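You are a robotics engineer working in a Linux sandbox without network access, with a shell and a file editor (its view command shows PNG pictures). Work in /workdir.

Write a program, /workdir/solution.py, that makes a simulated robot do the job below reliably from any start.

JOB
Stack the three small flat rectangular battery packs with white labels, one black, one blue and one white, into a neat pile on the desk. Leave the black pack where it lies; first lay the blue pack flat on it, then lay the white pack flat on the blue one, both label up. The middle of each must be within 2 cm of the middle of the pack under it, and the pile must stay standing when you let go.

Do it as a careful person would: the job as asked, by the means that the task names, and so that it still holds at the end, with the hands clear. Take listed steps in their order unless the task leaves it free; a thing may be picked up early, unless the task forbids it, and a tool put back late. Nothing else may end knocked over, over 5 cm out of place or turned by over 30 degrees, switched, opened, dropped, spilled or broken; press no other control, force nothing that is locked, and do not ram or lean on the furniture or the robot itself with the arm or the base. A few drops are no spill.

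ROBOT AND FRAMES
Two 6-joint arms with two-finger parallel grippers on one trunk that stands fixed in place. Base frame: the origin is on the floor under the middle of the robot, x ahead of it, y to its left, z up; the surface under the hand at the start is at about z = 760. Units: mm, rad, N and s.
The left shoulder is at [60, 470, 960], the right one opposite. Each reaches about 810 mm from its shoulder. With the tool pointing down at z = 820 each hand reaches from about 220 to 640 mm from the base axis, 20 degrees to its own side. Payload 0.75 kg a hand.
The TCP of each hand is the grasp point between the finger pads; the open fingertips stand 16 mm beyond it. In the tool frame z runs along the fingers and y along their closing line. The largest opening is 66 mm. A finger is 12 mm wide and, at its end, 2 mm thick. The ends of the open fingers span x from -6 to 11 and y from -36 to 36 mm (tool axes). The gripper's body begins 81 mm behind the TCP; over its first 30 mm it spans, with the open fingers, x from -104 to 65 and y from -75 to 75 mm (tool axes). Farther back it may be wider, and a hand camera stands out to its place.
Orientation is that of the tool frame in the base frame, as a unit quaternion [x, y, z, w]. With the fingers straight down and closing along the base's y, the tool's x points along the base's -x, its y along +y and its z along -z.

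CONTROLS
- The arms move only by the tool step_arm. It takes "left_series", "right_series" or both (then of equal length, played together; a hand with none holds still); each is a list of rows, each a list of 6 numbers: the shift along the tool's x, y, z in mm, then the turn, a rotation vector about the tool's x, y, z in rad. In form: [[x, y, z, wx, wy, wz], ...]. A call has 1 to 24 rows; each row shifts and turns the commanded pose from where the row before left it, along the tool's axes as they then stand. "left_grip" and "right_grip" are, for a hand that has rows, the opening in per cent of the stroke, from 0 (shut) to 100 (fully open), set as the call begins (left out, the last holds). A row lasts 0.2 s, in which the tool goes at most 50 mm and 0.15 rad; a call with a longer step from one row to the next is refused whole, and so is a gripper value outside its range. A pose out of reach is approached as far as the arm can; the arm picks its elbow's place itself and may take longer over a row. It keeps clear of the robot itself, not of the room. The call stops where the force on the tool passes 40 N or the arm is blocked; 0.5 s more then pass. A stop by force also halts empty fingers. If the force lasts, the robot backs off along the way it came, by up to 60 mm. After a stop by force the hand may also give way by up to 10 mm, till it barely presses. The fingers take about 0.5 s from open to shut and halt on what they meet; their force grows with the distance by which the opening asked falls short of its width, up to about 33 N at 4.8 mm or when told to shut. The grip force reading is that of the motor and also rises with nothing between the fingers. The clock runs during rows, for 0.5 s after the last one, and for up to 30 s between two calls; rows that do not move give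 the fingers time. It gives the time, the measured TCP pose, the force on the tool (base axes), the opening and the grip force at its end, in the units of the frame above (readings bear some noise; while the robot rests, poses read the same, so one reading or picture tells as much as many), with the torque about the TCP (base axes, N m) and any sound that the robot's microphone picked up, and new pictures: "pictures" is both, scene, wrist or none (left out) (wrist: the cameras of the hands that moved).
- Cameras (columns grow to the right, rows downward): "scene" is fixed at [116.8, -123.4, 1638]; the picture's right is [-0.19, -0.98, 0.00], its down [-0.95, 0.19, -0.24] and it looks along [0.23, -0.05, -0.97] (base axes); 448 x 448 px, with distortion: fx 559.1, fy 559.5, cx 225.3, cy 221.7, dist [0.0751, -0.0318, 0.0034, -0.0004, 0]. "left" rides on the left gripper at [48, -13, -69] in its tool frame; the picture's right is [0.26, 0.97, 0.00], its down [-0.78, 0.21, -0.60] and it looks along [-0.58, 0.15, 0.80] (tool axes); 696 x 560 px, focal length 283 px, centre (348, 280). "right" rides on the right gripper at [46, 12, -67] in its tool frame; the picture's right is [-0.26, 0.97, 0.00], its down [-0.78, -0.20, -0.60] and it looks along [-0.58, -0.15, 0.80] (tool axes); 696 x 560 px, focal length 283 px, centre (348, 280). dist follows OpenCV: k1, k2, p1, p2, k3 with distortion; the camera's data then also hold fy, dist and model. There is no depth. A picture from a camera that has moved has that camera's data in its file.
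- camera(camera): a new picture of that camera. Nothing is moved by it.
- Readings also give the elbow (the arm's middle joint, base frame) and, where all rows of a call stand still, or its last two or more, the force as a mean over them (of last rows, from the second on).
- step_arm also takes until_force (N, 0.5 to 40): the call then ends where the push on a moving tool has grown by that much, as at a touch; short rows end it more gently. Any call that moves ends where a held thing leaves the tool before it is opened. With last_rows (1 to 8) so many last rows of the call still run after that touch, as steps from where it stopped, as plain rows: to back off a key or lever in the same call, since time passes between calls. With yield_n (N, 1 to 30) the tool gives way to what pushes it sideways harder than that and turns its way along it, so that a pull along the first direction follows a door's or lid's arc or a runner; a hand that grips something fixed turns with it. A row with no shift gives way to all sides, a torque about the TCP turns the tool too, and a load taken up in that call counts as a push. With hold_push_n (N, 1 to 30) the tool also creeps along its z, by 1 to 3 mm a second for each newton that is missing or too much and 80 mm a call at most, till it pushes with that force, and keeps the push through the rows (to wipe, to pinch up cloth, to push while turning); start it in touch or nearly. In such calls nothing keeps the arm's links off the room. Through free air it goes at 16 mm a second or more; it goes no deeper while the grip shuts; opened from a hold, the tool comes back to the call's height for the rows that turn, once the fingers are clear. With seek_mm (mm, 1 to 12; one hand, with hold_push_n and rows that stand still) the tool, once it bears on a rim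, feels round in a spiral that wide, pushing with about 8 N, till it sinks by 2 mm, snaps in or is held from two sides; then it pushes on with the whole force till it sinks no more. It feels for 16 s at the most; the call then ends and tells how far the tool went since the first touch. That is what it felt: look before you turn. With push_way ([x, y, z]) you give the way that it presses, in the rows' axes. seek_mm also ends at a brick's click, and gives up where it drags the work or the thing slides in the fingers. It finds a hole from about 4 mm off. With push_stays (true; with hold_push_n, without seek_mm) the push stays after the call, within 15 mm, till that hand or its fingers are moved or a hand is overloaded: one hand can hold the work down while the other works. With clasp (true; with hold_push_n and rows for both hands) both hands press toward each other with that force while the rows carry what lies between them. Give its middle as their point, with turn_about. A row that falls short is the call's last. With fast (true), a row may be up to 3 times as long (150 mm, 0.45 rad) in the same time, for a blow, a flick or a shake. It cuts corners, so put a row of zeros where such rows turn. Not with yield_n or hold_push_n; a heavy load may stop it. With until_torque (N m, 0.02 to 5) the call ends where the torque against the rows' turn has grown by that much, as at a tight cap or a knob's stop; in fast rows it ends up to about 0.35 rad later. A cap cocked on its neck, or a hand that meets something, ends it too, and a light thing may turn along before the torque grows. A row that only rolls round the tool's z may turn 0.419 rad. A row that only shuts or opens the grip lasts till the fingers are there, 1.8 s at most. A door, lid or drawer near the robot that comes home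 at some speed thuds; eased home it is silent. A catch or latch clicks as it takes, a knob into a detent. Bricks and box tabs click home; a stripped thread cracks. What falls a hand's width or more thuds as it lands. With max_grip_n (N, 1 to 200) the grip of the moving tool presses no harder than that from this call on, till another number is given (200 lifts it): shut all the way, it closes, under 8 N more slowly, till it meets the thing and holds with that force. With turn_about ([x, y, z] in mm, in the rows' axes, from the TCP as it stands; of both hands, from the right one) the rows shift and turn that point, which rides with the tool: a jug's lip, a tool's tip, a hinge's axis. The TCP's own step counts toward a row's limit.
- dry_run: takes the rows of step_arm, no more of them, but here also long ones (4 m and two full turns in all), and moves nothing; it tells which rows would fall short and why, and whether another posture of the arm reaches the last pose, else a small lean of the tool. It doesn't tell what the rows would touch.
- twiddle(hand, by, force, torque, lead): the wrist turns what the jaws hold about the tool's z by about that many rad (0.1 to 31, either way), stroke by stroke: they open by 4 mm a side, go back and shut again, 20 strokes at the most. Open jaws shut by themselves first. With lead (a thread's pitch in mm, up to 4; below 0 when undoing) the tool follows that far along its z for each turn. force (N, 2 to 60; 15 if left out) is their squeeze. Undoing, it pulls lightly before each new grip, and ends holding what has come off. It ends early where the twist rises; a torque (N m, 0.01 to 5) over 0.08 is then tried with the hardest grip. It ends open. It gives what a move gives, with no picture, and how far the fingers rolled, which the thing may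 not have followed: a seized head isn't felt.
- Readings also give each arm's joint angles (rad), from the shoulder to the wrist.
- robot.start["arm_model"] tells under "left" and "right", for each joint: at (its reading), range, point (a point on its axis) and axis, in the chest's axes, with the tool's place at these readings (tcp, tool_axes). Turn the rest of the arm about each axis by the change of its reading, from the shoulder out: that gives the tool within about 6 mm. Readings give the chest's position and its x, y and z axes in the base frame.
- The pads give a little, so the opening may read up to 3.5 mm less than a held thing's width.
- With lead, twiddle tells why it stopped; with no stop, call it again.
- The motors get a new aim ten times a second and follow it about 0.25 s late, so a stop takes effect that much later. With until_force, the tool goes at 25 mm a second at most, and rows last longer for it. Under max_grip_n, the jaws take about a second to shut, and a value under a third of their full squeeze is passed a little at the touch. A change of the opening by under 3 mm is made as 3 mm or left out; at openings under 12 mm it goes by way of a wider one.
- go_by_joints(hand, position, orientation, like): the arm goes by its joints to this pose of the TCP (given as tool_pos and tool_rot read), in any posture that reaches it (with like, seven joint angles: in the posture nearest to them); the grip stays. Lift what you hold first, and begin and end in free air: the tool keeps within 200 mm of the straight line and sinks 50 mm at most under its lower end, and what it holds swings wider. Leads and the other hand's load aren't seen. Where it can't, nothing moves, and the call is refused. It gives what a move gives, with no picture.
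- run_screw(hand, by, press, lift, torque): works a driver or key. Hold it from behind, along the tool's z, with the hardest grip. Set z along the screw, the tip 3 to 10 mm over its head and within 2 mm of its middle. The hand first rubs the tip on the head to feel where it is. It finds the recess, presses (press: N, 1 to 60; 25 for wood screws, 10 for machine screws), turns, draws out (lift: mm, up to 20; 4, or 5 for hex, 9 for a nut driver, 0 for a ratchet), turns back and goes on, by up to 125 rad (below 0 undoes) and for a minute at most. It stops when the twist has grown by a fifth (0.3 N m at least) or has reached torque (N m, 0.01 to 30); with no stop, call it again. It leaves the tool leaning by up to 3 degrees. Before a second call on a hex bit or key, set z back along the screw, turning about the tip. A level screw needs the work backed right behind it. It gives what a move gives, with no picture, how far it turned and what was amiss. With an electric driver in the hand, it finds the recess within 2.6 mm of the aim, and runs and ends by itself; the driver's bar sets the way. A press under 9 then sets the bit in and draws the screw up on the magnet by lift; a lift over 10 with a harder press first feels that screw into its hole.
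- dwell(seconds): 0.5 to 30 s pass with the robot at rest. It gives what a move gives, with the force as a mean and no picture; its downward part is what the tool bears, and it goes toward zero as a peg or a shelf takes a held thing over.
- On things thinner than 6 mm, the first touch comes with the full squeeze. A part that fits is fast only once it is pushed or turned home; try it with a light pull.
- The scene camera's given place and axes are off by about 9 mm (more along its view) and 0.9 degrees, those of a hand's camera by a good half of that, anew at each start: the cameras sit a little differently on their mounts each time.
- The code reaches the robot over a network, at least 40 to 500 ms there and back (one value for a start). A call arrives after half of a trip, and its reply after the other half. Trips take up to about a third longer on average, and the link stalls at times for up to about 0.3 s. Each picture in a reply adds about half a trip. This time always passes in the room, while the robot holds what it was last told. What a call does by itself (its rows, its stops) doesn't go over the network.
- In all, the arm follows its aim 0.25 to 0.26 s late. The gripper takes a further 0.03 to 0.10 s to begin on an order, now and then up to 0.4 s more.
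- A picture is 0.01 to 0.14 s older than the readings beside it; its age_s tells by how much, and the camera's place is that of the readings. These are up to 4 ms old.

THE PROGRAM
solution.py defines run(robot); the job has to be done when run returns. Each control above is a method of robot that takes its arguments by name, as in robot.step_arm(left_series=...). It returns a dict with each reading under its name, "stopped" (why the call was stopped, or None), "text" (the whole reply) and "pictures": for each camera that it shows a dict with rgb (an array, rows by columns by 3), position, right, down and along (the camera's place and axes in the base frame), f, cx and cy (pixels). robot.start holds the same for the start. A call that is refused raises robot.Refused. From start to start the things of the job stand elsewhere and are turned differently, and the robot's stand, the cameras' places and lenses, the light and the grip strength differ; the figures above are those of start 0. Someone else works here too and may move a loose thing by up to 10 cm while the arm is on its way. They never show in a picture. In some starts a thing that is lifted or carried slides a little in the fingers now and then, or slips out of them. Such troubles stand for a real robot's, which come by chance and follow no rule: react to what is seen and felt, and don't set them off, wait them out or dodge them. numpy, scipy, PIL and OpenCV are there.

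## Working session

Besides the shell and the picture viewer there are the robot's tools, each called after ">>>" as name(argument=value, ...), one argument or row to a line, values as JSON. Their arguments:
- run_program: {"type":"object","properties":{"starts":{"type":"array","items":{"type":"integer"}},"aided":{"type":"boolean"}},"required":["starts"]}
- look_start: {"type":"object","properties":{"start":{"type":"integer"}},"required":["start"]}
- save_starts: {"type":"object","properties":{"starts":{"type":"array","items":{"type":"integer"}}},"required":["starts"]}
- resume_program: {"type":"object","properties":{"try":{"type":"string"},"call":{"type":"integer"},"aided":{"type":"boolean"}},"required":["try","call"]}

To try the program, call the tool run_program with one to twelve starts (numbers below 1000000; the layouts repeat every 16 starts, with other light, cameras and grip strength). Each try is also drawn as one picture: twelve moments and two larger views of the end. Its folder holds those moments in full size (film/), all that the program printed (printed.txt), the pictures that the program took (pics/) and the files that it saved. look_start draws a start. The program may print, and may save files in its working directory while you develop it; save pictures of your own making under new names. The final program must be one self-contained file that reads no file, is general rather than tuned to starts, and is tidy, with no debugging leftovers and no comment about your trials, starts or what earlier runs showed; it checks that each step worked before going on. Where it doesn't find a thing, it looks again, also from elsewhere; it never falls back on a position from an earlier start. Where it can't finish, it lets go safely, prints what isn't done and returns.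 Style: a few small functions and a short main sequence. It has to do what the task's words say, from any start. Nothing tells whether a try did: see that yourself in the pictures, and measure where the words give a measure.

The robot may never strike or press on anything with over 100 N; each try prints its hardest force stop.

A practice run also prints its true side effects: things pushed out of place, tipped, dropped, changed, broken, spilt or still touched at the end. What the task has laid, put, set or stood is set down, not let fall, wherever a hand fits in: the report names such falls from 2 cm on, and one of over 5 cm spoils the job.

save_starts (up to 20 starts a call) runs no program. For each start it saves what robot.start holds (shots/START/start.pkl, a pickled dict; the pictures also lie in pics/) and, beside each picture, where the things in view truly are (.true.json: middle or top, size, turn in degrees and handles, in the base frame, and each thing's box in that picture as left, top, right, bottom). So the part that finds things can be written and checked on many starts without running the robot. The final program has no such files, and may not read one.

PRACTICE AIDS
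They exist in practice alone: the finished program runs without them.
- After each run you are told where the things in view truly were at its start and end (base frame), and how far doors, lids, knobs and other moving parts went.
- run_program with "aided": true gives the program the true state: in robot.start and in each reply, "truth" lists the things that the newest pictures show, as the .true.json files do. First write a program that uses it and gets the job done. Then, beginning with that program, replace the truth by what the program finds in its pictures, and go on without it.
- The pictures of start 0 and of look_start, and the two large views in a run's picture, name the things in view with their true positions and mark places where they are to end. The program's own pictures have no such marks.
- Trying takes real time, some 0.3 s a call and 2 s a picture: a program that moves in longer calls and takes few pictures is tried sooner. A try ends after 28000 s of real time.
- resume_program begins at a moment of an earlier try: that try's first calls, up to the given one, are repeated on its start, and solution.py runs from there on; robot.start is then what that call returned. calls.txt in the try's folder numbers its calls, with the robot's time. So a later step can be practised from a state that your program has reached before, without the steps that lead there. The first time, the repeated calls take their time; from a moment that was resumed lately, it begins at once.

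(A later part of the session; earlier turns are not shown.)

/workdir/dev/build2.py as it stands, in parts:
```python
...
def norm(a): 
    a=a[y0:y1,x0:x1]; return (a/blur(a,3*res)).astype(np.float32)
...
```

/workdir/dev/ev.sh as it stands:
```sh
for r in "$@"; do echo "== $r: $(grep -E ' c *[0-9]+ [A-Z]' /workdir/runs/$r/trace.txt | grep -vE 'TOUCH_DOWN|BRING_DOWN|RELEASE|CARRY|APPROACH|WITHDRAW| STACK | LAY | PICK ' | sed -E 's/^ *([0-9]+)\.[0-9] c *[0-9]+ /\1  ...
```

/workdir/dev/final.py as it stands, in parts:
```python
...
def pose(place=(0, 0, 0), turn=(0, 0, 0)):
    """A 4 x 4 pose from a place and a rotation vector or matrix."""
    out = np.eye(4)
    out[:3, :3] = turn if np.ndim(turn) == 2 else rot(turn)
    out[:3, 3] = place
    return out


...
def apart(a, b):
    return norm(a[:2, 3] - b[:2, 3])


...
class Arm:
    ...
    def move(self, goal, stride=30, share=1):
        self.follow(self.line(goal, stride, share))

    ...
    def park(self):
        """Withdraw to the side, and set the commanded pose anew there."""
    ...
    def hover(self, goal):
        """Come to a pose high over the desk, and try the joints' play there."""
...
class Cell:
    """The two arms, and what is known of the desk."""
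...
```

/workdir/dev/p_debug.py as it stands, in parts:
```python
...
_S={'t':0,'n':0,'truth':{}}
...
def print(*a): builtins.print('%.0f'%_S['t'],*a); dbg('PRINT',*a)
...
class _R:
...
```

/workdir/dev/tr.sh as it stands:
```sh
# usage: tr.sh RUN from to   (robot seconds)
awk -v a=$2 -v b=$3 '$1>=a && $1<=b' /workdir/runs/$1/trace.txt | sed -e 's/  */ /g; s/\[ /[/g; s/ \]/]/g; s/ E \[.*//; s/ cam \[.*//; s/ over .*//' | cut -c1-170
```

>>> run_program(
  starts=[8,7,10,11],
  aided=true,
)

```text
start 8: the program ran to its end; ended at 391 s after 200 calls; force stops 0; side effects: none; picture: runs/016_start8/film.png
truly, at the start (base frame, mm): blue cell pack middle [356.0, 151.0, 765.0], turned -70.0 degrees; black cell pack middle [227.0, 63.0, 765.0], turned -29.0 degrees; white cell pack middle [421.0, -89.0, 765.0], turned -120.0 degrees; black precision screwdriver middle [547.0, 213.0, 769.0], turned 161.0 degrees; grey-faced rumble motor middle [589.0, 268.0, 772.0], turned -86.0 degrees; red battery lead middle [614.0, 262.0, 794.0]; foam swab middle [562.0, 75.0, 763.0], turned -8.0 degrees; pouch battery middle [597.0, 295.0, 773.0], turned -62.0 degrees; work mat middle [603.0, 297.0, 761.0], turned -90.0 degrees; silver-faced rumble motor middle [611.0, 319.0, 772.0], turned -94.0 degrees; right trigger middle [663.0, 223.0, 800.0], turned to -0.0 degrees (shut 0.0, open 18.0); opened game controller middle [641.0, 279.0, 792.0], turned -107.0 degrees; green thumbstick board middle [540.0, -45.0, 772.0], turned -85.0 degrees; silicone heat mat middle [538.0, -38.0, 761.0], turned -88.0 degrees; inner thumbstick middle [641.0, 298.0, 771.0], turned to 0.0 degrees (shut 0.0, open 22.0); wire clip middle [664.0, 150.0, 764.0], turned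 -90.0 degrees
truly, at the end (base frame, mm): blue cell pack middle [225.0, 65.0, 775.0], turned -29.0 degrees; black cell pack middle [227.0, 63.0, 765.0], turned -29.0 degrees; white cell pack middle [227.0, 65.0, 785.0], turned 150.0 degrees; cleaning cloth middle [508.0, -402.0, 761.0], its own corners [[426.0, -323.0, 761.0], [429.0, -480.0, 761.0], [586.0, -479.0, 761.0], [583.0, -322.0, 761.0]], 100% lying open; soldering iron middle [555.0, -230.0, 798.0], turned 90.0 degrees; pouch battery middle [597.0, 295.0, 773.0], turned -62.0 degrees; grey-faced rumble motor middle [589.0, 268.0, 772.0], turned -86.0 degrees; used thumb cap middle [620.0, -375.0, 770.0], turned -90.0 degrees; black precision screwdriver middle [547.0, 213.0, 769.0], turned 161.0 degrees; soldering iron cord middle [521.0, -168.0, 766.0]; soldering iron stand middle [573.0, -230.0, 782.0], turned -90.0 degrees; work mat middle [603.0, 297.0, 761.0], turned -90.0 degrees; white direction pad middle [630.0, -435.0, 764.0], turned -70.0 degrees; used thumb cap middle [630.0, -330.0, 770.0], turned -90.0 degrees; opened game controller middle [641.0, 279.0, 792.0], turned -107.0 degrees
truly, parts that move: right trigger turns from 0 (shut) to 18 (open) degrees: -0 at the start, -0 to -0 on the way, -0 at the end; inner thumbstick turns from 0 (shut) to 22 (open) degrees: 0 at the start, 0 to 0 on the way, 0 at the end; right bumper button slides from 0 (shut) to 1 (open) mm: -0 at the start, -0 to -0 on the way, -0 at the end; soldering temperature dial turns from 0 (shut) to 250 (open) degrees: 130 at the start, 130 to 130 on the way, 130 at the end; soldering station switch slides from 0 (shut) to 10 (open) mm: 0 at the start, 0 to 0 on the way, 0 at the end; outer thumbstick turns from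 0 (shut) to 22 (open) degrees: 0 at the start, 0 to 0 on the way, 0 at the end
391 The pile stands: black, blue, white.

start 7: the program ran to its end; ended at 523 s after 298 calls; force stops 0; side effects: none; picture: runs/016_start7/film.png
truly, at the start (base frame, mm): blue cell pack middle [376.0, 79.0, 765.0], turned -70.0 degrees; black cell pack middle [422.0, -81.0, 765.0], turned 41.0 degrees; white cell pack middle [457.0, -165.0, 765.0], turned -120.0 degrees; black precision screwdriver middle [597.0, 63.0, 769.0], turned 161.0 degrees; green thumbstick board middle [590.0, -195.0, 772.0], turned -85.0 degrees; silicone heat mat middle [588.0, -188.0, 761.0], turned -88.0 degrees; grey-faced rumble motor middle [639.0, 118.0, 772.0], turned -86.0 degrees; soldering iron cord middle [571.0, -318.0, 766.0]; pouch battery middle [647.0, 145.0, 773.0], turned -62.0 degrees; red battery lead middle [664.0, 112.0, 794.0]; work mat middle [653.0, 147.0, 761.0], turned -90.0 degrees; silver-faced rumble motor middle [661.0, 168.0, 772.0], turned -94.0 degrees; soldering iron middle [605.0, -380.0, 798.0], turned 90.0 degrees; opened game controller middle [691.0, 129.0, 792.0], turned -107.0 degrees; inner thumbstick middle [691.0, 148.0, 771.0], turned to 0.0 degrees (shut 0.0, open 22.0); foam swab middle [612.0, -75.0, 763.0], turned -8.0 degrees
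truly, at the end (base frame, mm): blue cell pack middle [421.0, -82.0, 775.0], turned 41.0 degrees; black cell pack middle [422.0, -81.0, 765.0], turned 41.0 degrees; white cell pack middle [421.0, -82.0, 785.0], turned -138.0 degrees; screw dish middle [565.0, 385.0, 772.0], turned -90.0 degrees; soldering iron middle [605.0, -380.0, 798.0], turned 90.0 degrees; soldering iron cord middle [571.0, -318.0, 766.0]; cleaning cloth middle [558.0, -552.0, 761.0], its own corners [[476.0, -473.0, 761.0], [479.0, -630.0, 761.0], [636.0, -630.0, 761.0], [633.0, -472.0, 761.0]], 100% lying open; soldering iron stand middle [622.0, -380.0, 782.0], turned -90.0 degrees; green thumbstick board middle [590.0, -195.0, 772.0], turned -85.0 degrees; silicone heat mat middle [588.0, -188.0, 761.0], turned -88.0 degrees
truly, parts that move: inner thumbstick turns from 0 (shut) to 22 (open) degrees: 0 at the start, 0 to 0 on the way, 0 at the end; soldering temperature dial turns from 0 (shut) to 250 (open) degrees: 130 at the start, 130 to 130 on the way, 130 at the end; soldering station switch slides from 0 (shut) to 10 (open) mm: 0 at the start, 0 to 0 on the way, 0 at the end; right trigger turns from 0 (shut) to 18 (open) degrees: -0 at the start, -0 to -0 on the way, -0 at the end; right bumper button slides from 0 (shut) to 1 (open) mm: -0 at the start, -0 to -0 on the way, -0 at the end; outer thumbstick turns from 0 (shut) to 22 (open) degrees: 0 at the start, 0 to 0 on the way, 0 at the end
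523 The pile stands: black, blue, white.

start 10: the program ran to its end; ended at 562 s after 271 calls; force stops 1, the hardest at 46 N; side effects: none; picture: runs/016_start10/film.png
truly, at the start (base frame, mm): blue cell pack middle [361.0, 224.0, 765.0], turned -70.0 degrees; black cell pack middle [433.0, 154.0, 765.0], turned 149.0 degrees; white cell pack middle [259.0, -59.0, 765.0], turned -120.0 degrees; soldering iron cord middle [521.0, -68.0, 766.0]; black precision screwdriver middle [547.0, 313.0, 769.0], turned 161.0 degrees; soldering iron middle [555.0, -130.0, 798.0], turned 90.0 degrees; green thumbstick board middle [540.0, 55.0, 772.0], turned -85.0 degrees; silicone heat mat middle [538.0, 62.0, 761.0], turned -88.0 degrees; grey-faced rumble motor middle [589.0, 368.0, 772.0], turned -86.0 degrees; red battery lead middle [614.0, 362.0, 794.0]; soldering iron stand middle [573.0, -130.0, 782.0], turned -90.0 degrees; pouch battery middle [597.0, 395.0, 773.0], turned -62.0 degrees; work mat middle [603.0, 397.0, 761.0], turned -90.0 degrees; soldering temperature dial middle [633.0, 0.0, 780.0], turned to 130.0 degrees (shut 0.0, open 250.0); silver-faced rumble motor middle [611.0, 419.0, 772.0], turned -94.0 degrees; soldering station switch middle [665.0, -15.0, 833.0], slid to 0.0 (shut 0.0, open 10.0)
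truly, at the end (base frame, mm): blue cell pack middle [433.0, 153.0, 775.0], turned 149.0 degrees; black cell pack middle [433.0, 154.0, 765.0], turned 149.0 degrees; white cell pack middle [433.0, 154.0, 785.0], turned -31.0 degrees; cleaning cloth middle [508.0, -302.0, 761.0], its own corners [[426.0, -223.0, 761.0], [429.0, -380.0, 761.0], [586.0, -379.0, 761.0], [583.0, -222.0, 761.0]], 100% lying open; black precision screwdriver middle [547.0, 313.0, 769.0], turned 161.0 degrees; grey-faced rumble motor middle [589.0, 368.0, 772.0], turned -86.0 degrees; work mat middle [603.0, 397.0, 761.0], turned -90.0 degrees; opened game controller middle [641.0, 379.0, 792.0], turned -107.0 degrees; white direction pad middle [630.0, -335.0, 764.0], turned -70.0 degrees; used thumb cap middle [620.0, -275.0, 770.0], turned -90.0 degrees; soldering iron middle [555.0, -130.0, 798.0], turned 90.0 degrees; outer thumbstick middle [648.0, 344.0, 771.0], turned to 0.0 degrees (shut 0.0, open 22.0); foam swab middle [562.0, 175.0, 763.0], turned -8.0 degrees; measuring jug middle [575.0, -560.0, 672.0], turned -90.0 degrees
truly, parts that move: soldering temperature dial turns from 0 (shut) to 250 (open) degrees: 130 at the start, 130 to 130 on the way, 130 at the end; soldering station switch slides from 0 (shut) to 10 (open) mm: 0 at the start, 0 to 0 on the way, 0 at the end; inner thumbstick turns from 0 (shut) to 22 (open) degrees: 0 at the start, 0 to 0 on the way, 0 at the end; right trigger turns from 0 (shut) to 18 (open) degrees: -0 at the start, -0 to -0 on the way, -0 at the end; right bumper button slides from 0 (shut) to 1 (open) mm: -0 at the start, -0 to -0 on the way, -0 at the end; outer thumbstick turns from 0 (shut) to 22 (open) degrees: 0 at the start,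 0 to 0 on the way, 0 at the end; fume fan switch slides from 0 (shut) to 10 (open) mm: 0 at the start, 0 to 0 on the way, 0 at the end
283 Trying again, since the left arm was stopped: stopped in row 5 (left hand): the force on the tool passed its limit at 46 N (the readings are from after the stop); the commanded pose is now the measured one.
562 The pile stands: black, blue, white.

start 11: the program ran to its end; ended at 393 s after 184 calls; force stops 0; side effects: none; picture: runs/016_start11/film.png
truly, at the start (base frame, mm): blue cell pack middle [267.0, 174.0, 765.0], turned -70.0 degrees; black cell pack middle [338.0, 97.0, 765.0], turned -134.0 degrees; white cell pack middle [334.0, -127.0, 765.0], turned -120.0 degrees; black precision screwdriver middle [597.0, 263.0, 769.0], turned 161.0 degrees; grey-faced rumble motor middle [639.0, 318.0, 772.0], turned -86.0 degrees; red battery lead middle [664.0, 312.0, 794.0]; pouch battery middle [647.0, 345.0, 773.0], turned -62.0 degrees; silver-faced rumble motor middle [661.0, 368.0, 772.0], turned -94.0 degrees; work mat middle [653.0, 347.0, 761.0], turned -90.0 degrees; opened game controller middle [691.0, 329.0, 792.0], turned -107.0 degrees; inner thumbstick middle [691.0, 348.0, 771.0], turned to 0.0 degrees (shut 0.0, open 22.0); right trigger middle [713.0, 273.0, 800.0], turned to -0.0 degrees (shut 0.0, open 18.0); right bumper button middle [718.0, 278.0, 783.0], slid to -0.0 (shut 0.0, open 1.0); left trigger middle [741.0, 364.0, 799.0], turned to -0.0 degrees (shut 0.0, open 18.0); foam swab middle [612.0, 125.0, 763.0], turned -8.0 degrees; wire clip middle [714.0, 200.0, 764.0], turned -90.0 degrees
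truly, at the end (base frame, mm): blue cell pack middle [338.0, 97.0, 775.0], turned -134.0 degrees; black cell pack middle [338.0, 97.0, 765.0], turned -134.0 degrees; white cell pack middle [339.0, 96.0, 785.0], turned -134.0 degrees; cleaning cloth middle [558.0, -352.0, 761.0], its own corners [[476.0, -273.0, 761.0], [479.0, -430.0, 761.0], [636.0, -430.0, 761.0], [633.0, -272.0, 761.0]], 100% lying open; screw dish middle [565.0, 585.0, 772.0], turned -90.0 degrees; black precision screwdriver middle [597.0, 263.0, 769.0], turned 161.0 degrees; grey-faced rumble motor middle [639.0, 318.0, 772.0], turned -86.0 degrees; pouch battery middle [647.0, 345.0, 773.0], turned -62.0 degrees; soldering iron middle [605.0, -180.0, 798.0], turned 90.0 degrees; silver-faced rumble motor middle [661.0, 368.0, 772.0], turned -94.0 degrees; work mat middle [653.0, 347.0, 761.0], turned -90.0 degrees
truly, parts that move: inner thumbstick turns from 0 (shut) to 22 (open) degrees: 0 at the start, 0 to 0 on the way, 0 at the end; right trigger turns from 0 (shut) to 18 (open) degrees: -0 at the start, -0 to -0 on the way, -0 at the end; right bumper button slides from 0 (shut) to 1 (open) mm: -0 at the start, -0 to -0 on the way, -0 at the end; left trigger turns from 0 (shut) to 18 (open) degrees: -0 at the start, -0 to -0 on the way, -0 at the end; soldering temperature dial turns from 0 (shut) to 250 (open) degrees: 130 at the start, 130 to 130 on the way, 130 at the end; soldering station switch slides from 0 (shut) to 10 (open) mm: 0 at the start, 0 to 0 on the way, 0 at the end
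393 The pile stands: black, blue, white.
```

```bash
cd /workdir; sh dev/ev.sh 016_start8 016_start7 016_start10 016_start11; sh dev/tr.sh 016_start10 268 312;  awk '$1>=262 && $1<=300' runs/016_start10/joints.txt | cut -d'|' -f1,4,5,6,7 | sed 's/  */ /g'
```

```text
== 016_start8: 0 FIND blue|31 FIND black|58 PLAN blue cost 20.5 left yaw 0 lean 12 flip False|135 OK-blue|135 FIND white|163 FIND blue|188 PLAN white cost inf left yaw 0 lean -24 flip False|188 PUT_ASIDE white|198 PLAN white cost 0.3 right yaw 180 lean -0 flip False|280 PLAN white cost 27.9 left yaw 180 lean 12 flip True|380 OK-white|390 PRINT The pile stands: black, blue, white.|
== 016_start7: 0 FIND blue|31 FIND black|58 PLAN blue cost 46.2 right yaw -90 lean 24 flip False|58 PUT_ASIDE blue|68 PLAN blue cost 2.9 left yaw 0 lean -0 flip False|138 PLAN blue cost 2.5 right yaw 0 lean -0 flip False|211 REGRASP|264 REGRASP|342 OK-blue|342 FIND white|370 FIND blue|383 PLAN white cost 3.7 right yaw 180 lean -0 flip True|441 REGRASP|512 OK-white|522 PRINT The pile stands: black, blue, white.|
== 016_start10: 0 FIND blue|32 FIND black|61 PLAN blue cost 2.6 left yaw 180 lean -0 flip False|151 REGRASP|223 OK-blue|223 FIND white|253 FIND blue|278 PLAN white cost 11.0 left yaw 180 lean 6 flip False|283 STOP stopped in row 5 (left hand): the force on the tool passed its limit at 46 N (the readings are from after the stop)|283 PRINT the left arm was stopped: stopped in row 5 (left hand): the force on the tool passed its limit at 46 N (the readings are from after the stop)|291 FIND white|306 FIND blue|331 PLAN white cost 13.0 left yaw 0 lean -6 flip True|407 REGRASP|464 REGRASP|551 OK-white|561 PRINT The pile stands: black, blue, white.|
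== 016_start11: 0 FIND blue|32 FIND black|61 PLAN blue cost 3.8 left yaw 0 lean -0 flip False|134 REGRASP|207 OK-blue|207 FIND white|239 FIND blue|264 PLAN white cost 24.4 right yaw 180 lean -24 flip False|378 OK-white|392 PRINT The pile stands: black, blue, white.|
 269.1 c123 move l [436.8 154.2 905.] by [157.4 -266.6 -60.1] err [1.2 -0.6 2.] 0.4deg
 274.8 c126 sight l blue m0.95 n1 [435.9 153.4 782.6] yaw145.6 tilt2.2 inhand [4.2 -0.6 -111.4] w 65.8 -true [2.9 0.4 2.6] -3.4
 277.6 c127 move l [435.9 153.4 840.] by [0.7 -1.6 -54.] err [-0.9 -0.4 -0.6] 0.2deg
 278.7 c128 sight l blue m0.96 n1 [436.3 153.7 782.1] yaw145.6 tilt1.0 inhand [1.1 1.5 -56.8] w 65.8 -true [3.3 0.7 2.1] -3.4
 278.7 c128 PLAN white cost 11.0 left yaw 180 lean 6 flip False target [437.2 153.4 792.1]
 278.7 c128 PLAN white cost 11.0 left yaw 180 lean 6 flip False target [437.2 153.4 792.1]
 278.7 c128 APPROACH blue
 281.3 c129 move l [434.7 153.1 905.] by [0. 0. 66.1] err [-0.2 0.5 1.2] 0.0deg
 283.1 c130 STOP stopped in row 5 (left hand): the force on the tool passed its limit at 46 N (the readings are from after the stop); the commanded pose is now the measur
 283.1 c130 PRINT Trying again, since the left arm was stopped: stopped in row 5 (left hand): the force on the tool passed its limit at 46 N (the readings are from after 
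 283.1 c130 WITHDRAW
 288.0 c131 move l [280. 420. 960.] by [-156.4 271.5 43.9] err [4.8 0.6 6.2] 3.0deg
 290.0 c132 grip l 66 65.8 z 966.2 [-0.4 0.2 -0.2]
 291.1 c133 STACK white blue
 291.1 c133 FIND white
 296.6 c134 move r [260.1 -53.8 905.] by [-16.5 367.3 -57.1] err [0.8 0.1 2.] 0.4deg
 302.4 c137 sight r white m0.93 n1 [260.5 -53.4 773.7] yaw-118.5 tilt1.7 inhand [-0.3 2.4 -124.9] w 66.0 -true [1.5 5.6 3.7] 1.5
 305.2 c138 move r [260.5 -53.4 840.] by [-1.9 -0.2 -58.6] err [-0.4 0.5 0.4] 0.2deg
 306.3 c139 sight r white m0.95 n1 [260.2 -53.9 773.] yaw-118.4 tilt0.5 inhand [-0.6 -0.7 -67.] w 66.0 -true [1.2 5.1 3.] 1.6
 306.3 c139 FIND blue
 308.9 c140 move r [260. -53.1 905.] by [0. 0. 65.] err [0.5 0.3 1.6] 0.3deg
 269.1 l want 478 941 -968 -1 46 -215 | lead 3 -4 -13 -1 5 0 | back 0 -20 -13 -1 -2 0 | forth 3 -4 4 1 5 3 | q 696 520 1280 2 1342 -6 F [-14.6, 13.0, -2.8]
 271.4 l want -20 -30 40 -40 -40 -40 | lead -2 -44 1 -1 -5 -1 | back -2 -44 -13 -1 -5 -1 | forth 3 -4 1 1 5 3 | q 678 514 1323 -37 1304 -45 F [16.2, -13.9, 0.3]
 273.7 l want 20 30 -40 40 40 40 | lead 4 -3 -16 1 7 3 | back -2 -44 -16 -1 -5 -1 | forth 4 -3 1 1 7 3 | q 697 543 1287 2 1342 -5 F [-14.6, 12.9, -3.1]
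 277.6 l want 2 52 100 -1 -175 4 | lead 2 -5 1 0 -6 1 | back -2 -44 -16 -1 -6 -1 | forth 2 -5 1 1 7 1 | q 702 597 1384 -1 1171 1 F [3.5, -2.7, 5.6]
 281.3 l want 0 -76 -101 0 177 0 | lead 2 -41 -17 0 5 2 | back -2 -41 -17 -1 -6 -1 | forth 2 -5 1 1 5 2 | q 701 520 1283 0 1351 0 F [-0.8, 1.2, -8.2]
 288.0 l want -473 -997 1148 -20 -238 165 | lead 19 -14 1 -17 26 37 | back 19 -14 -17 -17 -6 -1 | forth 19 -5 1 1 26 37 | q 205 -410 2241 12 1287 189 F [10.2, -3.7, 0.9]
 296.6 r want 896 836 -808 9 -21 -223 | lead 2 -2 -16 6 5 -8 | back -3 -20 -16 -1 -11 -8 | forth 2 -2 -2 6 5 0 | q 1117 416 1451 8 1275 -5 F [-7.4, -17.7, -3.2]
 298.9 r want -20 -30 40 -40 -40 -40 | lead -2 -41 2 0 -5 -6 | back -2 -41 -16 0 -5 -6 | forth 2 -2 2 6 5 0 | q 1096 407 1487 -33 1230 -48 F [9.9, 19.7, -0.7]
```

```bash
cd /workdir; cat > dev/exp4.py <<'E'

def run(robot):
    robot=_R(robot); cell=Cell(robot)
    for a in cell.arms: a.park()
    for arm in cell.arms:
      sg=np.sign(arm.shoulder[1]); u=np.array([.77,-.64*sg,0]); b=np.arctan2(u[1],u[0])
      def at(r,z=905): p=arm.shoulder+r*u; return pose((p[0],p[1],z),(0,0,b))
      out=[]
      for rows in (3,5,8,12):
        for r0,r1,z in ((450,490,905),(490,530,905),(520,560,905),(560,520,905),(530,570,820)):
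            try:
                if arm.adrift or apart(arm.hand,arm.home)<30: arm.park(); arm.hover(at(450))
                arm.move(at(r0,z-15),6); arm.move(at(r0,z),6)
            except Trouble as t: out.append('pre'); continue
            try:
                arm.move(at(r1,z),1.6*40/(rows-3+.5)); out.append('%d:%d>%d ok%.0f'%(rows,r0,r1,norm(_S['r'][arm.side+'_force'])))
            except Trouble as t: s=str(t); out.append('%d:%d>%d STOP %s %s'%(rows,r0,r1,s[s.index('row'):][:6],s[s.index('limit at')+9:][:3]))
      builtins.print(arm.side,' | '.join(out)); arm.park()
E
cat dev/final.py dev/p_debug.py dev/exp4.py > solution.py
```

```text
(no output)
```

>>> run_program(
  starts=[10],
  aided=true,
)

```text
start 10: the program crashed; ended at 410 s after 134 calls; force stops 13, the hardest at 59 N; side effects: none; picture: runs/017_start10/film.png
truly, at the start (base frame, mm): blue cell pack middle [361.0, 224.0, 765.0], turned -70.0 degrees; black cell pack middle [433.0, 154.0, 765.0], turned 149.0 degrees; white cell pack middle [259.0, -59.0, 765.0], turned -120.0 degrees; soldering iron cord middle [521.0, -68.0, 766.0]; black precision screwdriver middle [547.0, 313.0, 769.0], turned 161.0 degrees; soldering iron middle [555.0, -130.0, 798.0], turned 90.0 degrees; green thumbstick board middle [540.0, 55.0, 772.0], turned -85.0 degrees; silicone heat mat middle [538.0, 62.0, 761.0], turned -88.0 degrees; grey-faced rumble motor middle [589.0, 368.0, 772.0], turned -86.0 degrees; red battery lead middle [614.0, 362.0, 794.0]; soldering iron stand middle [573.0, -130.0, 782.0], turned -90.0 degrees; pouch battery middle [597.0, 395.0, 773.0], turned -62.0 degrees; work mat middle [603.0, 397.0, 761.0], turned -90.0 degrees; soldering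 temperature dial middle [633.0, 0.0, 780.0], turned to 130.0 degrees (shut 0.0, open 250.0); silver-faced rumble motor middle [611.0, 419.0, 772.0], turned -94.0 degrees; soldering station switch middle [665.0, -15.0, 833.0], slid to 0.0 (shut 0.0, open 10.0)
truly, at the end (base frame, mm): blue cell pack middle [361.0, 224.0, 765.0], turned -70.0 degrees; black cell pack middle [433.0, 154.0, 765.0], turned 149.0 degrees; white cell pack middle [259.0, -59.0, 765.0], turned -120.0 degrees; green thumbstick board middle [540.0, 55.0, 772.0], turned -85.0 degrees; silicone heat mat middle [538.0, 62.0, 761.0], turned -88.0 degrees; soldering temperature dial middle [633.0, 0.0, 780.0], turned to 130.0 degrees (shut 0.0, open 250.0); black precision screwdriver middle [547.0, 313.0, 769.0], turned 161.0 degrees; soldering iron cord middle [521.0, -68.0, 766.0]; soldering station switch middle [665.0, -15.0, 833.0], slid to 0.0 (shut 0.0, open 10.0); wire clip middle [664.0, 250.0, 764.0], turned -90.0 degrees; soldering iron middle [555.0, -130.0, 798.0], turned 90.0 degrees; wire clip middle [681.0, 248.0, 763.0], turned -90.0 degrees; soldering station middle [700.0, -20.0, 795.0], turned -90.0 degrees; wire clip middle [676.0, 268.0, 764.0], turned -90.0 degrees; wire clip middle [695.0, 260.0, 765.0], turned -90.0 degrees; wire clip middle [685.0, 278.0, 766.0], turned -90.0 degrees
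truly, parts that move: soldering temperature dial turns from 0 (shut) to 250 (open) degrees: 130 at the start, 130 to 130 on the way, 130 at the end; soldering station switch slides from 0 (shut) to 10 (open) mm: 0 at the start, 0 to 0 on the way, 0 at the end; inner thumbstick turns from 0 (shut) to 22 (open) degrees: 0 at the start, 0 to 0 on the way, 0 at the end; right trigger turns from 0 (shut) to 18 (open) degrees: -0 at the start, -0 to -0 on the way, -0 at the end
left 3:450>490 ok20 | 3:490>530 STOP row 4  54  | pre | pre | 3:530>570 ok28 | 5:450>490 ok19 | 5:490>530 STOP row 5  48  | pre | pre | 5:530>570 ok25 | 8:450>490 ok19 | 8:490>530 STOP row 6  59  | pre | pre | 8:530>570 ok29 | 12:450>490 ok19 | 12:490>530 STOP row 8  45  | pre | pre | 12:530>570 ok14
Traceback (most recent call last):
  File "solution.py", line 834, in run
    builtins.print(arm.side,' | '.join(out)); arm.park()
                                              ~~~~~~~~^^
  File "solution.py", line 379, in park
    self.travel(self.home)
    ~~~~~~~~~~~^^^^^^^^^^^
  File "solution.py", line 373, in travel
    self.move(raised(frame, TRAVEL - frame[2, 3]))
    ~~~~~~~~~^^^^^^^^^^^^^^^^^^^^^^^^^^^^^^^^^^^^^
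  File "solution.py", line 792, in _m
    a=self.hand; _move(self,goal,stride,share); dbg('  move',self.side[0],goal[:3,3],'by',goal[:3,3]-a[:3,3],'err',self.hand[:3,3]-goal[:3,3],'%.1fdeg'%np.degrees(norm(rotvec(goal[:3,:3].T@self.hand[:3,:3]))),'over %.0f'%self.overreach(goal))
                 ~~~~~^^^^^^^^^^^^^^^^^^^^^^^^
  File "solution.py", line 364, in move
    self.follow(self.line(goal, stride, share))
    ~~~~~~~~~~~^^^^^^^^^^^^^^^^^^^^^^^^^^^^^^^^
  File "solution.py", line 814, in _f
    c0=self.command; _follow(self,path,learn); I=lambda v:' '.join('%4d'%round(1000*x) for x in v)
                     ~~~~~~~^^^^^^^^^^^^^^^^^
  File "solution.py", line 357, in follow
    self.play(commands)
    ~~~~~~~~~^^^^^^^^^^
  File "solution.py", line 347, in play
    raise Trouble(f"the {self.side} arm was stopped: {reply['stopped']}")
<run_path>.Trouble: the left arm was stopped: stopped in row 7 (left hand): the force on the tool passed its limit at 40 N (the readings are from after the stop); the commanded pose is now the measured one
```

```bash
cd /workdir && ls && ls runs | tail -20 && ls runs/017_start10 && cat runs/017_start10/printed.txt | head -80
```

```text
__pycache__
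dev
pics
runs
shots
solution.py
start0
009_start3
009_start4
009_start5
010_start0
010_start1
010_start2
010_start5
011_start14
011_start6
011_start8
011_start9
012_start8
013_start8
014_start8
015_start8
016_start10
016_start11
016_start7
016_start8
017_start10
calls.txt
film
film.png
joints.txt
pics
printed.txt
solution.py
trace.txt
left 3:450>490 ok20 | 3:490>530 STOP row 4  54  | pre | pre | 3:530>570 ok28 | 5:450>490 ok19 | 5:490>530 STOP row 5  48  | pre | pre | 5:530>570 ok25 | 8:450>490 ok19 | 8:490>530 STOP row 6  59  | pre | pre | 8:530>570 ok29 | 12:450>490 ok19 | 12:490>530 STOP row 8  45  | pre | pre | 12:530>570 ok14
Traceback (most recent call last):
  File "solution.py", line 834, in run
    builtins.print(arm.side,' | '.join(out)); arm.park()
                                              ~~~~~~~~^^
  File "solution.py", line 379, in park
    self.travel(self.home)
    ~~~~~~~~~~~^^^^^^^^^^^
  File "solution.py", line 373, in travel
    self.move(raised(frame, TRAVEL - frame[2, 3]))
    ~~~~~~~~~^^^^^^^^^^^^^^^^^^^^^^^^^^^^^^^^^^^^^
  File "solution.py", line 792, in _m
    a=self.hand; _move(self,goal,stride,share); dbg('  move',self.side[0],goal[:3,3],'by',goal[:3,3]-a[:3,3],'err',self.hand[:3,3]-goal[:3,3],'%.1fdeg'%np.degrees(norm(rotvec(goal[:3,:3].T@self.hand[:3,:3]))),'over %.0f'%self.overreach(goal))
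                 ~~~~~^^^^^^^^^^^^^^^^^^^^^^^^
  File "solution.py", line 364, in move
    self.follow(self.line(goal, stride, share))
    ~~~~~~~~~~~^^^^^^^^^^^^^^^^^^^^^^^^^^^^^^^^
  File "solution.py", line 814, in _f
    c0=self.command; _follow(self,path,learn); I=lambda v:' '.join('%4d'%round(1000*x) for x in v)
                     ~~~~~~~^^^^^^^^^^^^^^^^^
  File "solution.py", line 357, in follow
    self.play(commands)
    ~~~~~~~~~^^^^^^^^^^
  File "solution.py", line 347, in play
    raise Trouble(f"the {self.side} arm was stopped: {reply['stopped']}")
<run_path>.Trouble: the left arm was stopped: stopped in row 7 (left hand): the force on the tool passed its limit at 40 N (the readings are from after the stop); the commanded pose is now the measured one
```

```bash
cd /workdir && cat dev/p_head.py dev/p_vision.py
```

```text
"""Stacks the battery packs: the blue one on the black one, then the white one on the blue one.

Poses are 4 x 4 matrices with z up. A pack's origin is the middle of its top, with x along the
print; a hand's origin lies between its fingertips, which close along y.
"""
import itertools

import cv2
import numpy as np
from numpy.linalg import inv, norm
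from scipy.spatial.transform import Rotation

DESK = 760                          # height of the desk, mm
LENGTH, WIDTH, THICK = 54, 24, 10   # size of a pack
OPENING = 66                        # widest opening of the fingers
REACH = 575                         # farthest that a wrist is sent from its shoulder
TRUNK = 238                         # least x of a gripper's body that keeps it clear of the trunk
TRAVEL = DESK + 145                 # height of the fingertips while an empty hand travels
CLEARANCE = 16                      # gap between a carried pack and the others
STAGE = 60                          # how far a pack is carried between two looks at it
PILE = ("black", "blue", "white")
ATTEMPTS = 10

# The print on every pack's label, in shades of ink, at PRINT_SCALE characters per mm.
PRINT_SCALE = 2.5
PRINT = np.float32([[1 - 0.093 * " .:-=+*#%@".index(c) for c in row.strip("|")] for row in """
|                                                                                             |
|                                                                                             |
|            .::       .:.                            ..                                      |
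|   :-:      .--.      :-:                          .-===-.      .:------:     .-.      .-:   |
|   -+-       ..        .                          .==::-+-      .:::::-+-     .=-      :=:   |
|   -*-       ..        .    .::..   .. .:..       :=:   -=.           -=.      -=.     ==.   |
|   -*-      .--.      :=:  :=====:  -=--===.      ..    -=.          .=:       :=:    :=-    |
|   -*-      .+=.      :+: .+=:.:==. =*-..-+-           .=-           --.       .--.   -=.    |
|   -*-      .+=.      :+: -+:   -+: =+:  .==        .:-==.          :=:         :=:  .=-     |
|   -*-      .+=. .... :+: =+.   :+- -=.  .==.       .:-==:          -=.         .=-  :=:     |
|   -*-      .+=..-==-.:+:.=+.   :+- -=   .==.          .-=.        .=-           -=. -=.     |
|   -*-      .+=. .... :+: =+.   :+: -=   .==.           :+:        :=.           :=::=:      |
|   -*-      .+=.      :+: -+:   -+: -=   .==.     :-.   :+:        -=.           .-===.      |
|   -*=..:....+=.      :+: .==..:==  -=.  .==.     :+-..:==. .-:   .==.            :+*-       |
|   :++====-:.=-.      :=:  :=====.  --   .--.      :=====:  :=:   .--             .-=:       |
|   ........  ..        .    ..::.   ..    ..        .::..    .     ..               .        |
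|                                                                                             |
|                                                                                             |
|                                                                                             |
|                                                                                             |
|                                                                                .            |
|      .:::.       .::.       .:::.                                  ...       .==:           |
|    .-+###+-.   .=*##*-.    :+*#*+-                                :+*+-      :*#-           |
|    -*%**#%*:  .+%#**##=   :*%#+*%*:                               =#@%+.     :*#-           |
|   .+%+:.-+*-  -##-..=%*:  =%*: :+%+.             ..     .        .+#*##-     :*#-           |
|   -##-   ...  =%*.  :##- .+%=   -%*:       .-=::-++-. :=+=:      -**-+#=.    :*#-.-=+=:     |
|  .=%*: ..    .+%+.  .*%= .*%=   -##-       .*%*++*%#+-=*#%*:    .=#=.-#*:    :*%+=+*##+:    |
|  .=%#==+*+:  .*%+.  .+%+.:#%-   :#%-       .*@#=::*@%+-:=#%=.   :*#- .*#-    :*%#-..=##-    |
|  .+%%#+*#%*- .*%+.  .+%+.-#%-   :#%=       .*@*:  =%%=  .*%+.   -#*.  =#+.   :*%+.  :*#=    |
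|  .+@%+:.-*%+.:*%+.  .+%+.-#%-   :#%=       .*@+.  -##-  .+%+.  .+#+.  -#*:   :*#=   .+#=.   |
|  .+%#-   =%*:.+%+.  .+%+.:#%=   :#%-       .*%+.  -##:  .+%+.  :*%*===*%#-   :*#-   .+#=.   |
|  .=%#:   -%#:.+%+.  :*%= .*%=   -##-       .*%+.  -##:  .+%+.  -#@#####%%+.  :*#-   .+#=.   |
|  .-%#-   =%#: =%*.  :##- .+%=   =%*:       .*%+.  -##:  .+%+. .+%*-:---+#*:  :*#-   .+#=.   |
|   :*%+:.:*%+. -##- .=%*:  =%*: .+%+.       .*@+.  -##:  .+%+. :##-     :*#=  :*#-   .+#=.   |
|   .=#%*+#%#-  .+%#++##=.  :*%*+*%*-        .*%+.  -##:  .+%+..=%*:     .=%+. :*#-   .+#=.   |
|    .=*###*-.   :+###*=.    :+###*-.        .+*=.  -*+:  .=*=..=*=.      -*+: :++-   .=*=.   |
|     .:--::.     .:-::       .:-:.          .::.   .::.   .:.  .:.       ..:.  ...    .:.    |
|                                                                                             |
""".strip().splitlines()])
DITHER = np.random.default_rng(0).normal(size=(1000, 1000)).astype(np.float32)


class Trouble(Exception):
    """A step did not work out."""


# ---------------------------------------------------------------- geometry

def rot(vector):
    return cv2.Rodrigues(np.array(vector, float))[0]


def rotvec(matrix):
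    return Rotation.from_matrix(matrix).as_rotvec()


def pose(place=(0, 0, 0), turn=(0, 0, 0)):
    """A 4 x 4 pose from a place and a rotation vector or matrix."""
    out = np.eye(4)
    out[:3, :3] = turn if np.ndim(turn) == 2 else rot(turn)
    out[:3, 3] = place
    return out


def raised(frame, height):
    return pose((0, 0, height)) @ frame


def yaw_of(frame):
    return np.arctan2(frame[1, 0], frame[0, 0])


def flattened(frame):
    return pose(frame[:3, 3], (0, 0, yaw_of(frame)))


def tilt_of(frame):
    return np.degrees(np.arccos(np.clip(frame[2, 2], -1, 1)))


def apart(a, b):
    return norm(a[:2, 3] - b[:2, 3])


# ---------------------------------------------------------------- pictures

def blur(image, sigma):
    return cv2.GaussianBlur(image, (0, 0), sigma, borderType=cv2.BORDER_REFLECT)


def camera_pose(picture):
    axes = np.array([picture["right"], picture["down"], picture["along"]]).T
    return pose(picture["position"], Rotation.from_matrix(axes).as_matrix())


def project(picture, points):
    """Pixels of points that are given in the camera's frame."""
    depth = np.maximum(points[..., 2], 1e-3)
    x, y = (np.clip(points[..., i] / depth, -2, 2) for i in (0, 1))
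    if picture.get("dist") is not None:
        k1, k2, p1, p2, k3 = picture["dist"]
        r2 = np.minimum(x * x + y * y, 1)
        gain = 1 + r2 * (k1 + r2 * (k2 + r2 * k3))
        x, y = (x * gain + 2 * p1 * x * y + p2 * (r2 + 2 * x * x),
                y * gain + 2 * p2 * x * y + p1 * (r2 + 2 * y * y))
    return np.stack([x * picture["f"] + picture["cx"],
                     y * picture.get("fy", picture["f"]) + picture["cy"]], -1).astype(np.float32)


def plane_view(picture, image, plane, size, scale):
    """What the image shows of a rectangle about a plane's origin (camera frame), seen square on."""
    x, y = ((np.arange(round(s * scale)) + 0.5) / scale - s / 2 for s in size)
    points = plane[:3, 3] + x[None, :, None] * plane[:3, 0] - y[:, None, None] * plane[:3, 1]
    return cv2.remap(image, project(picture, points), None, cv2.INTER_LINEAR)


def pack_template(name, pixel):
    """A pack on wood at 1 px/mm, in the colour channel that shows it best."""
    body, wood = (0.9, 0.65) if name == "white" else (0.2, 0.85)
    face = np.full((76, 151), wood, np.float32)
    face[8:-8, 8:-8] = body
    face[15:-15, 25:-25] = 1
    face[19:-19, 29:-29] = PRINT
    return cv2.resize(blur(face, PRINT_SCALE * np.hypot(0.5, 0.6 * pixel)), (60, 30), interpolation=cv2.INTER_AREA)


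def likely_places(picture, name, plane, span):
    """(score, pose) of the best template matches in a square of a plane (camera frame)."""
    pixel = norm(plane[:3, 3]) / picture["f"]
    channel = picture["rgb"][..., 2 if name == "white" else 0].astype(np.float32)
    view = plane_view(picture, blur(channel, max(0.3, 0.45 / pixel)), plane, (span, span), 1)
    template, middle, found = pack_template(name, pixel), (span - 1) / 2, []
    for degrees in range(0, 360, 10):
        turned = cv2.warpAffine(view, cv2.getRotationMatrix2D((middle, middle), -degrees, 1), view.shape)
        match = cv2.matchTemplate(turned + 2 * DITHER[:span, :span], template, cv2.TM_CCOEFF_NORMED)
        for row, col in np.argwhere((match > 0.35) & (match == cv2.dilate(match, np.ones((21, 21))))):
            shift = pose((col + 29.5 - middle, middle - row - 14.5, 0))
            found.append((match[row, col], plane @ pose(turn=(0, 0, np.radians(degrees))) @ shift))
    return sorted(found, key=lambda item: -item[0])


def colour_of(picture, pack):
    """Name of the pack at this pose (camera frame), from its rim's colour against its label's."""
    view = plane_view(picture, picture["rgb"], pack, (50, 16), 1) + 5.0
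    rim = np.median(view[:, :3], axis=(0, 1))
    ink, paper = np.percentile(view[:, 5:18], (3, 80), axis=(0, 1))
    red, _, blue = rim / paper
    if red > min(0.75, 0.45 + 0.55 * ink[0] / paper[0]):
        return "white"
    return "blue" if blue - red > 0.3 * min(red, 1 - red) else "black"


def fit_print(picture, pack):
    """Refine a pack's pose (camera frame) on its label's print; returns the correlation and the pose."""
    grey = picture["rgb"].mean(2, dtype=np.float32)
    size, units = np.array(PRINT.shape[::-1]) / PRINT_SCALE, np.diag([0.15, 0.15, 0.5, 0.02, 0.02, 0.008])

    def pattern(image, sigma):
        image = blur(image + 1e-3, sigma * PRINT_SCALE)
        image = (image / blur(image, (0.6 + 1.5 * haze) * PRINT_SCALE)).ravel()
        return (image - image.mean()) / (norm(image - image.mean()) + 1e-6)

    def moved(by):
        ray = pack[:3, 3] / norm(pack[:3, 3])
        return pose(pack[:3, 3] + pack[:3, :2] @ by[:2] + ray * by[2], pack[:3, :3] @ rot(by[3:]))

    def seen(by):
        return pattern(plane_view(picture, grey, moved(by), size, PRINT_SCALE), sigma)

    for sigma, damping in ((1.4, 3e-3), (0.8, 1e-3), (0.35, 1e-4)):
        haze = np.hypot(sigma, 0.7 * norm(pack[:3, 3]) / picture["f"])
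        wanted = pattern(PRINT, haze)
        for _ in range(10):
            slope = np.array([seen(unit) - seen(-unit) for unit in units]) / 2
            step = np.linalg.solve(slope @ slope.T + damping * np.diag([.01, .01, .1, 1, 1, .01]),
                                   slope @ (wanted - seen(np.zeros(6))))
            pack = moved(step @ units * 6 / max(6, np.abs(step).max()))
            if np.abs(step).max() < 0.1 * sigma:
                break
    return seen(np.zeros(6)) @ wanted, pack
```

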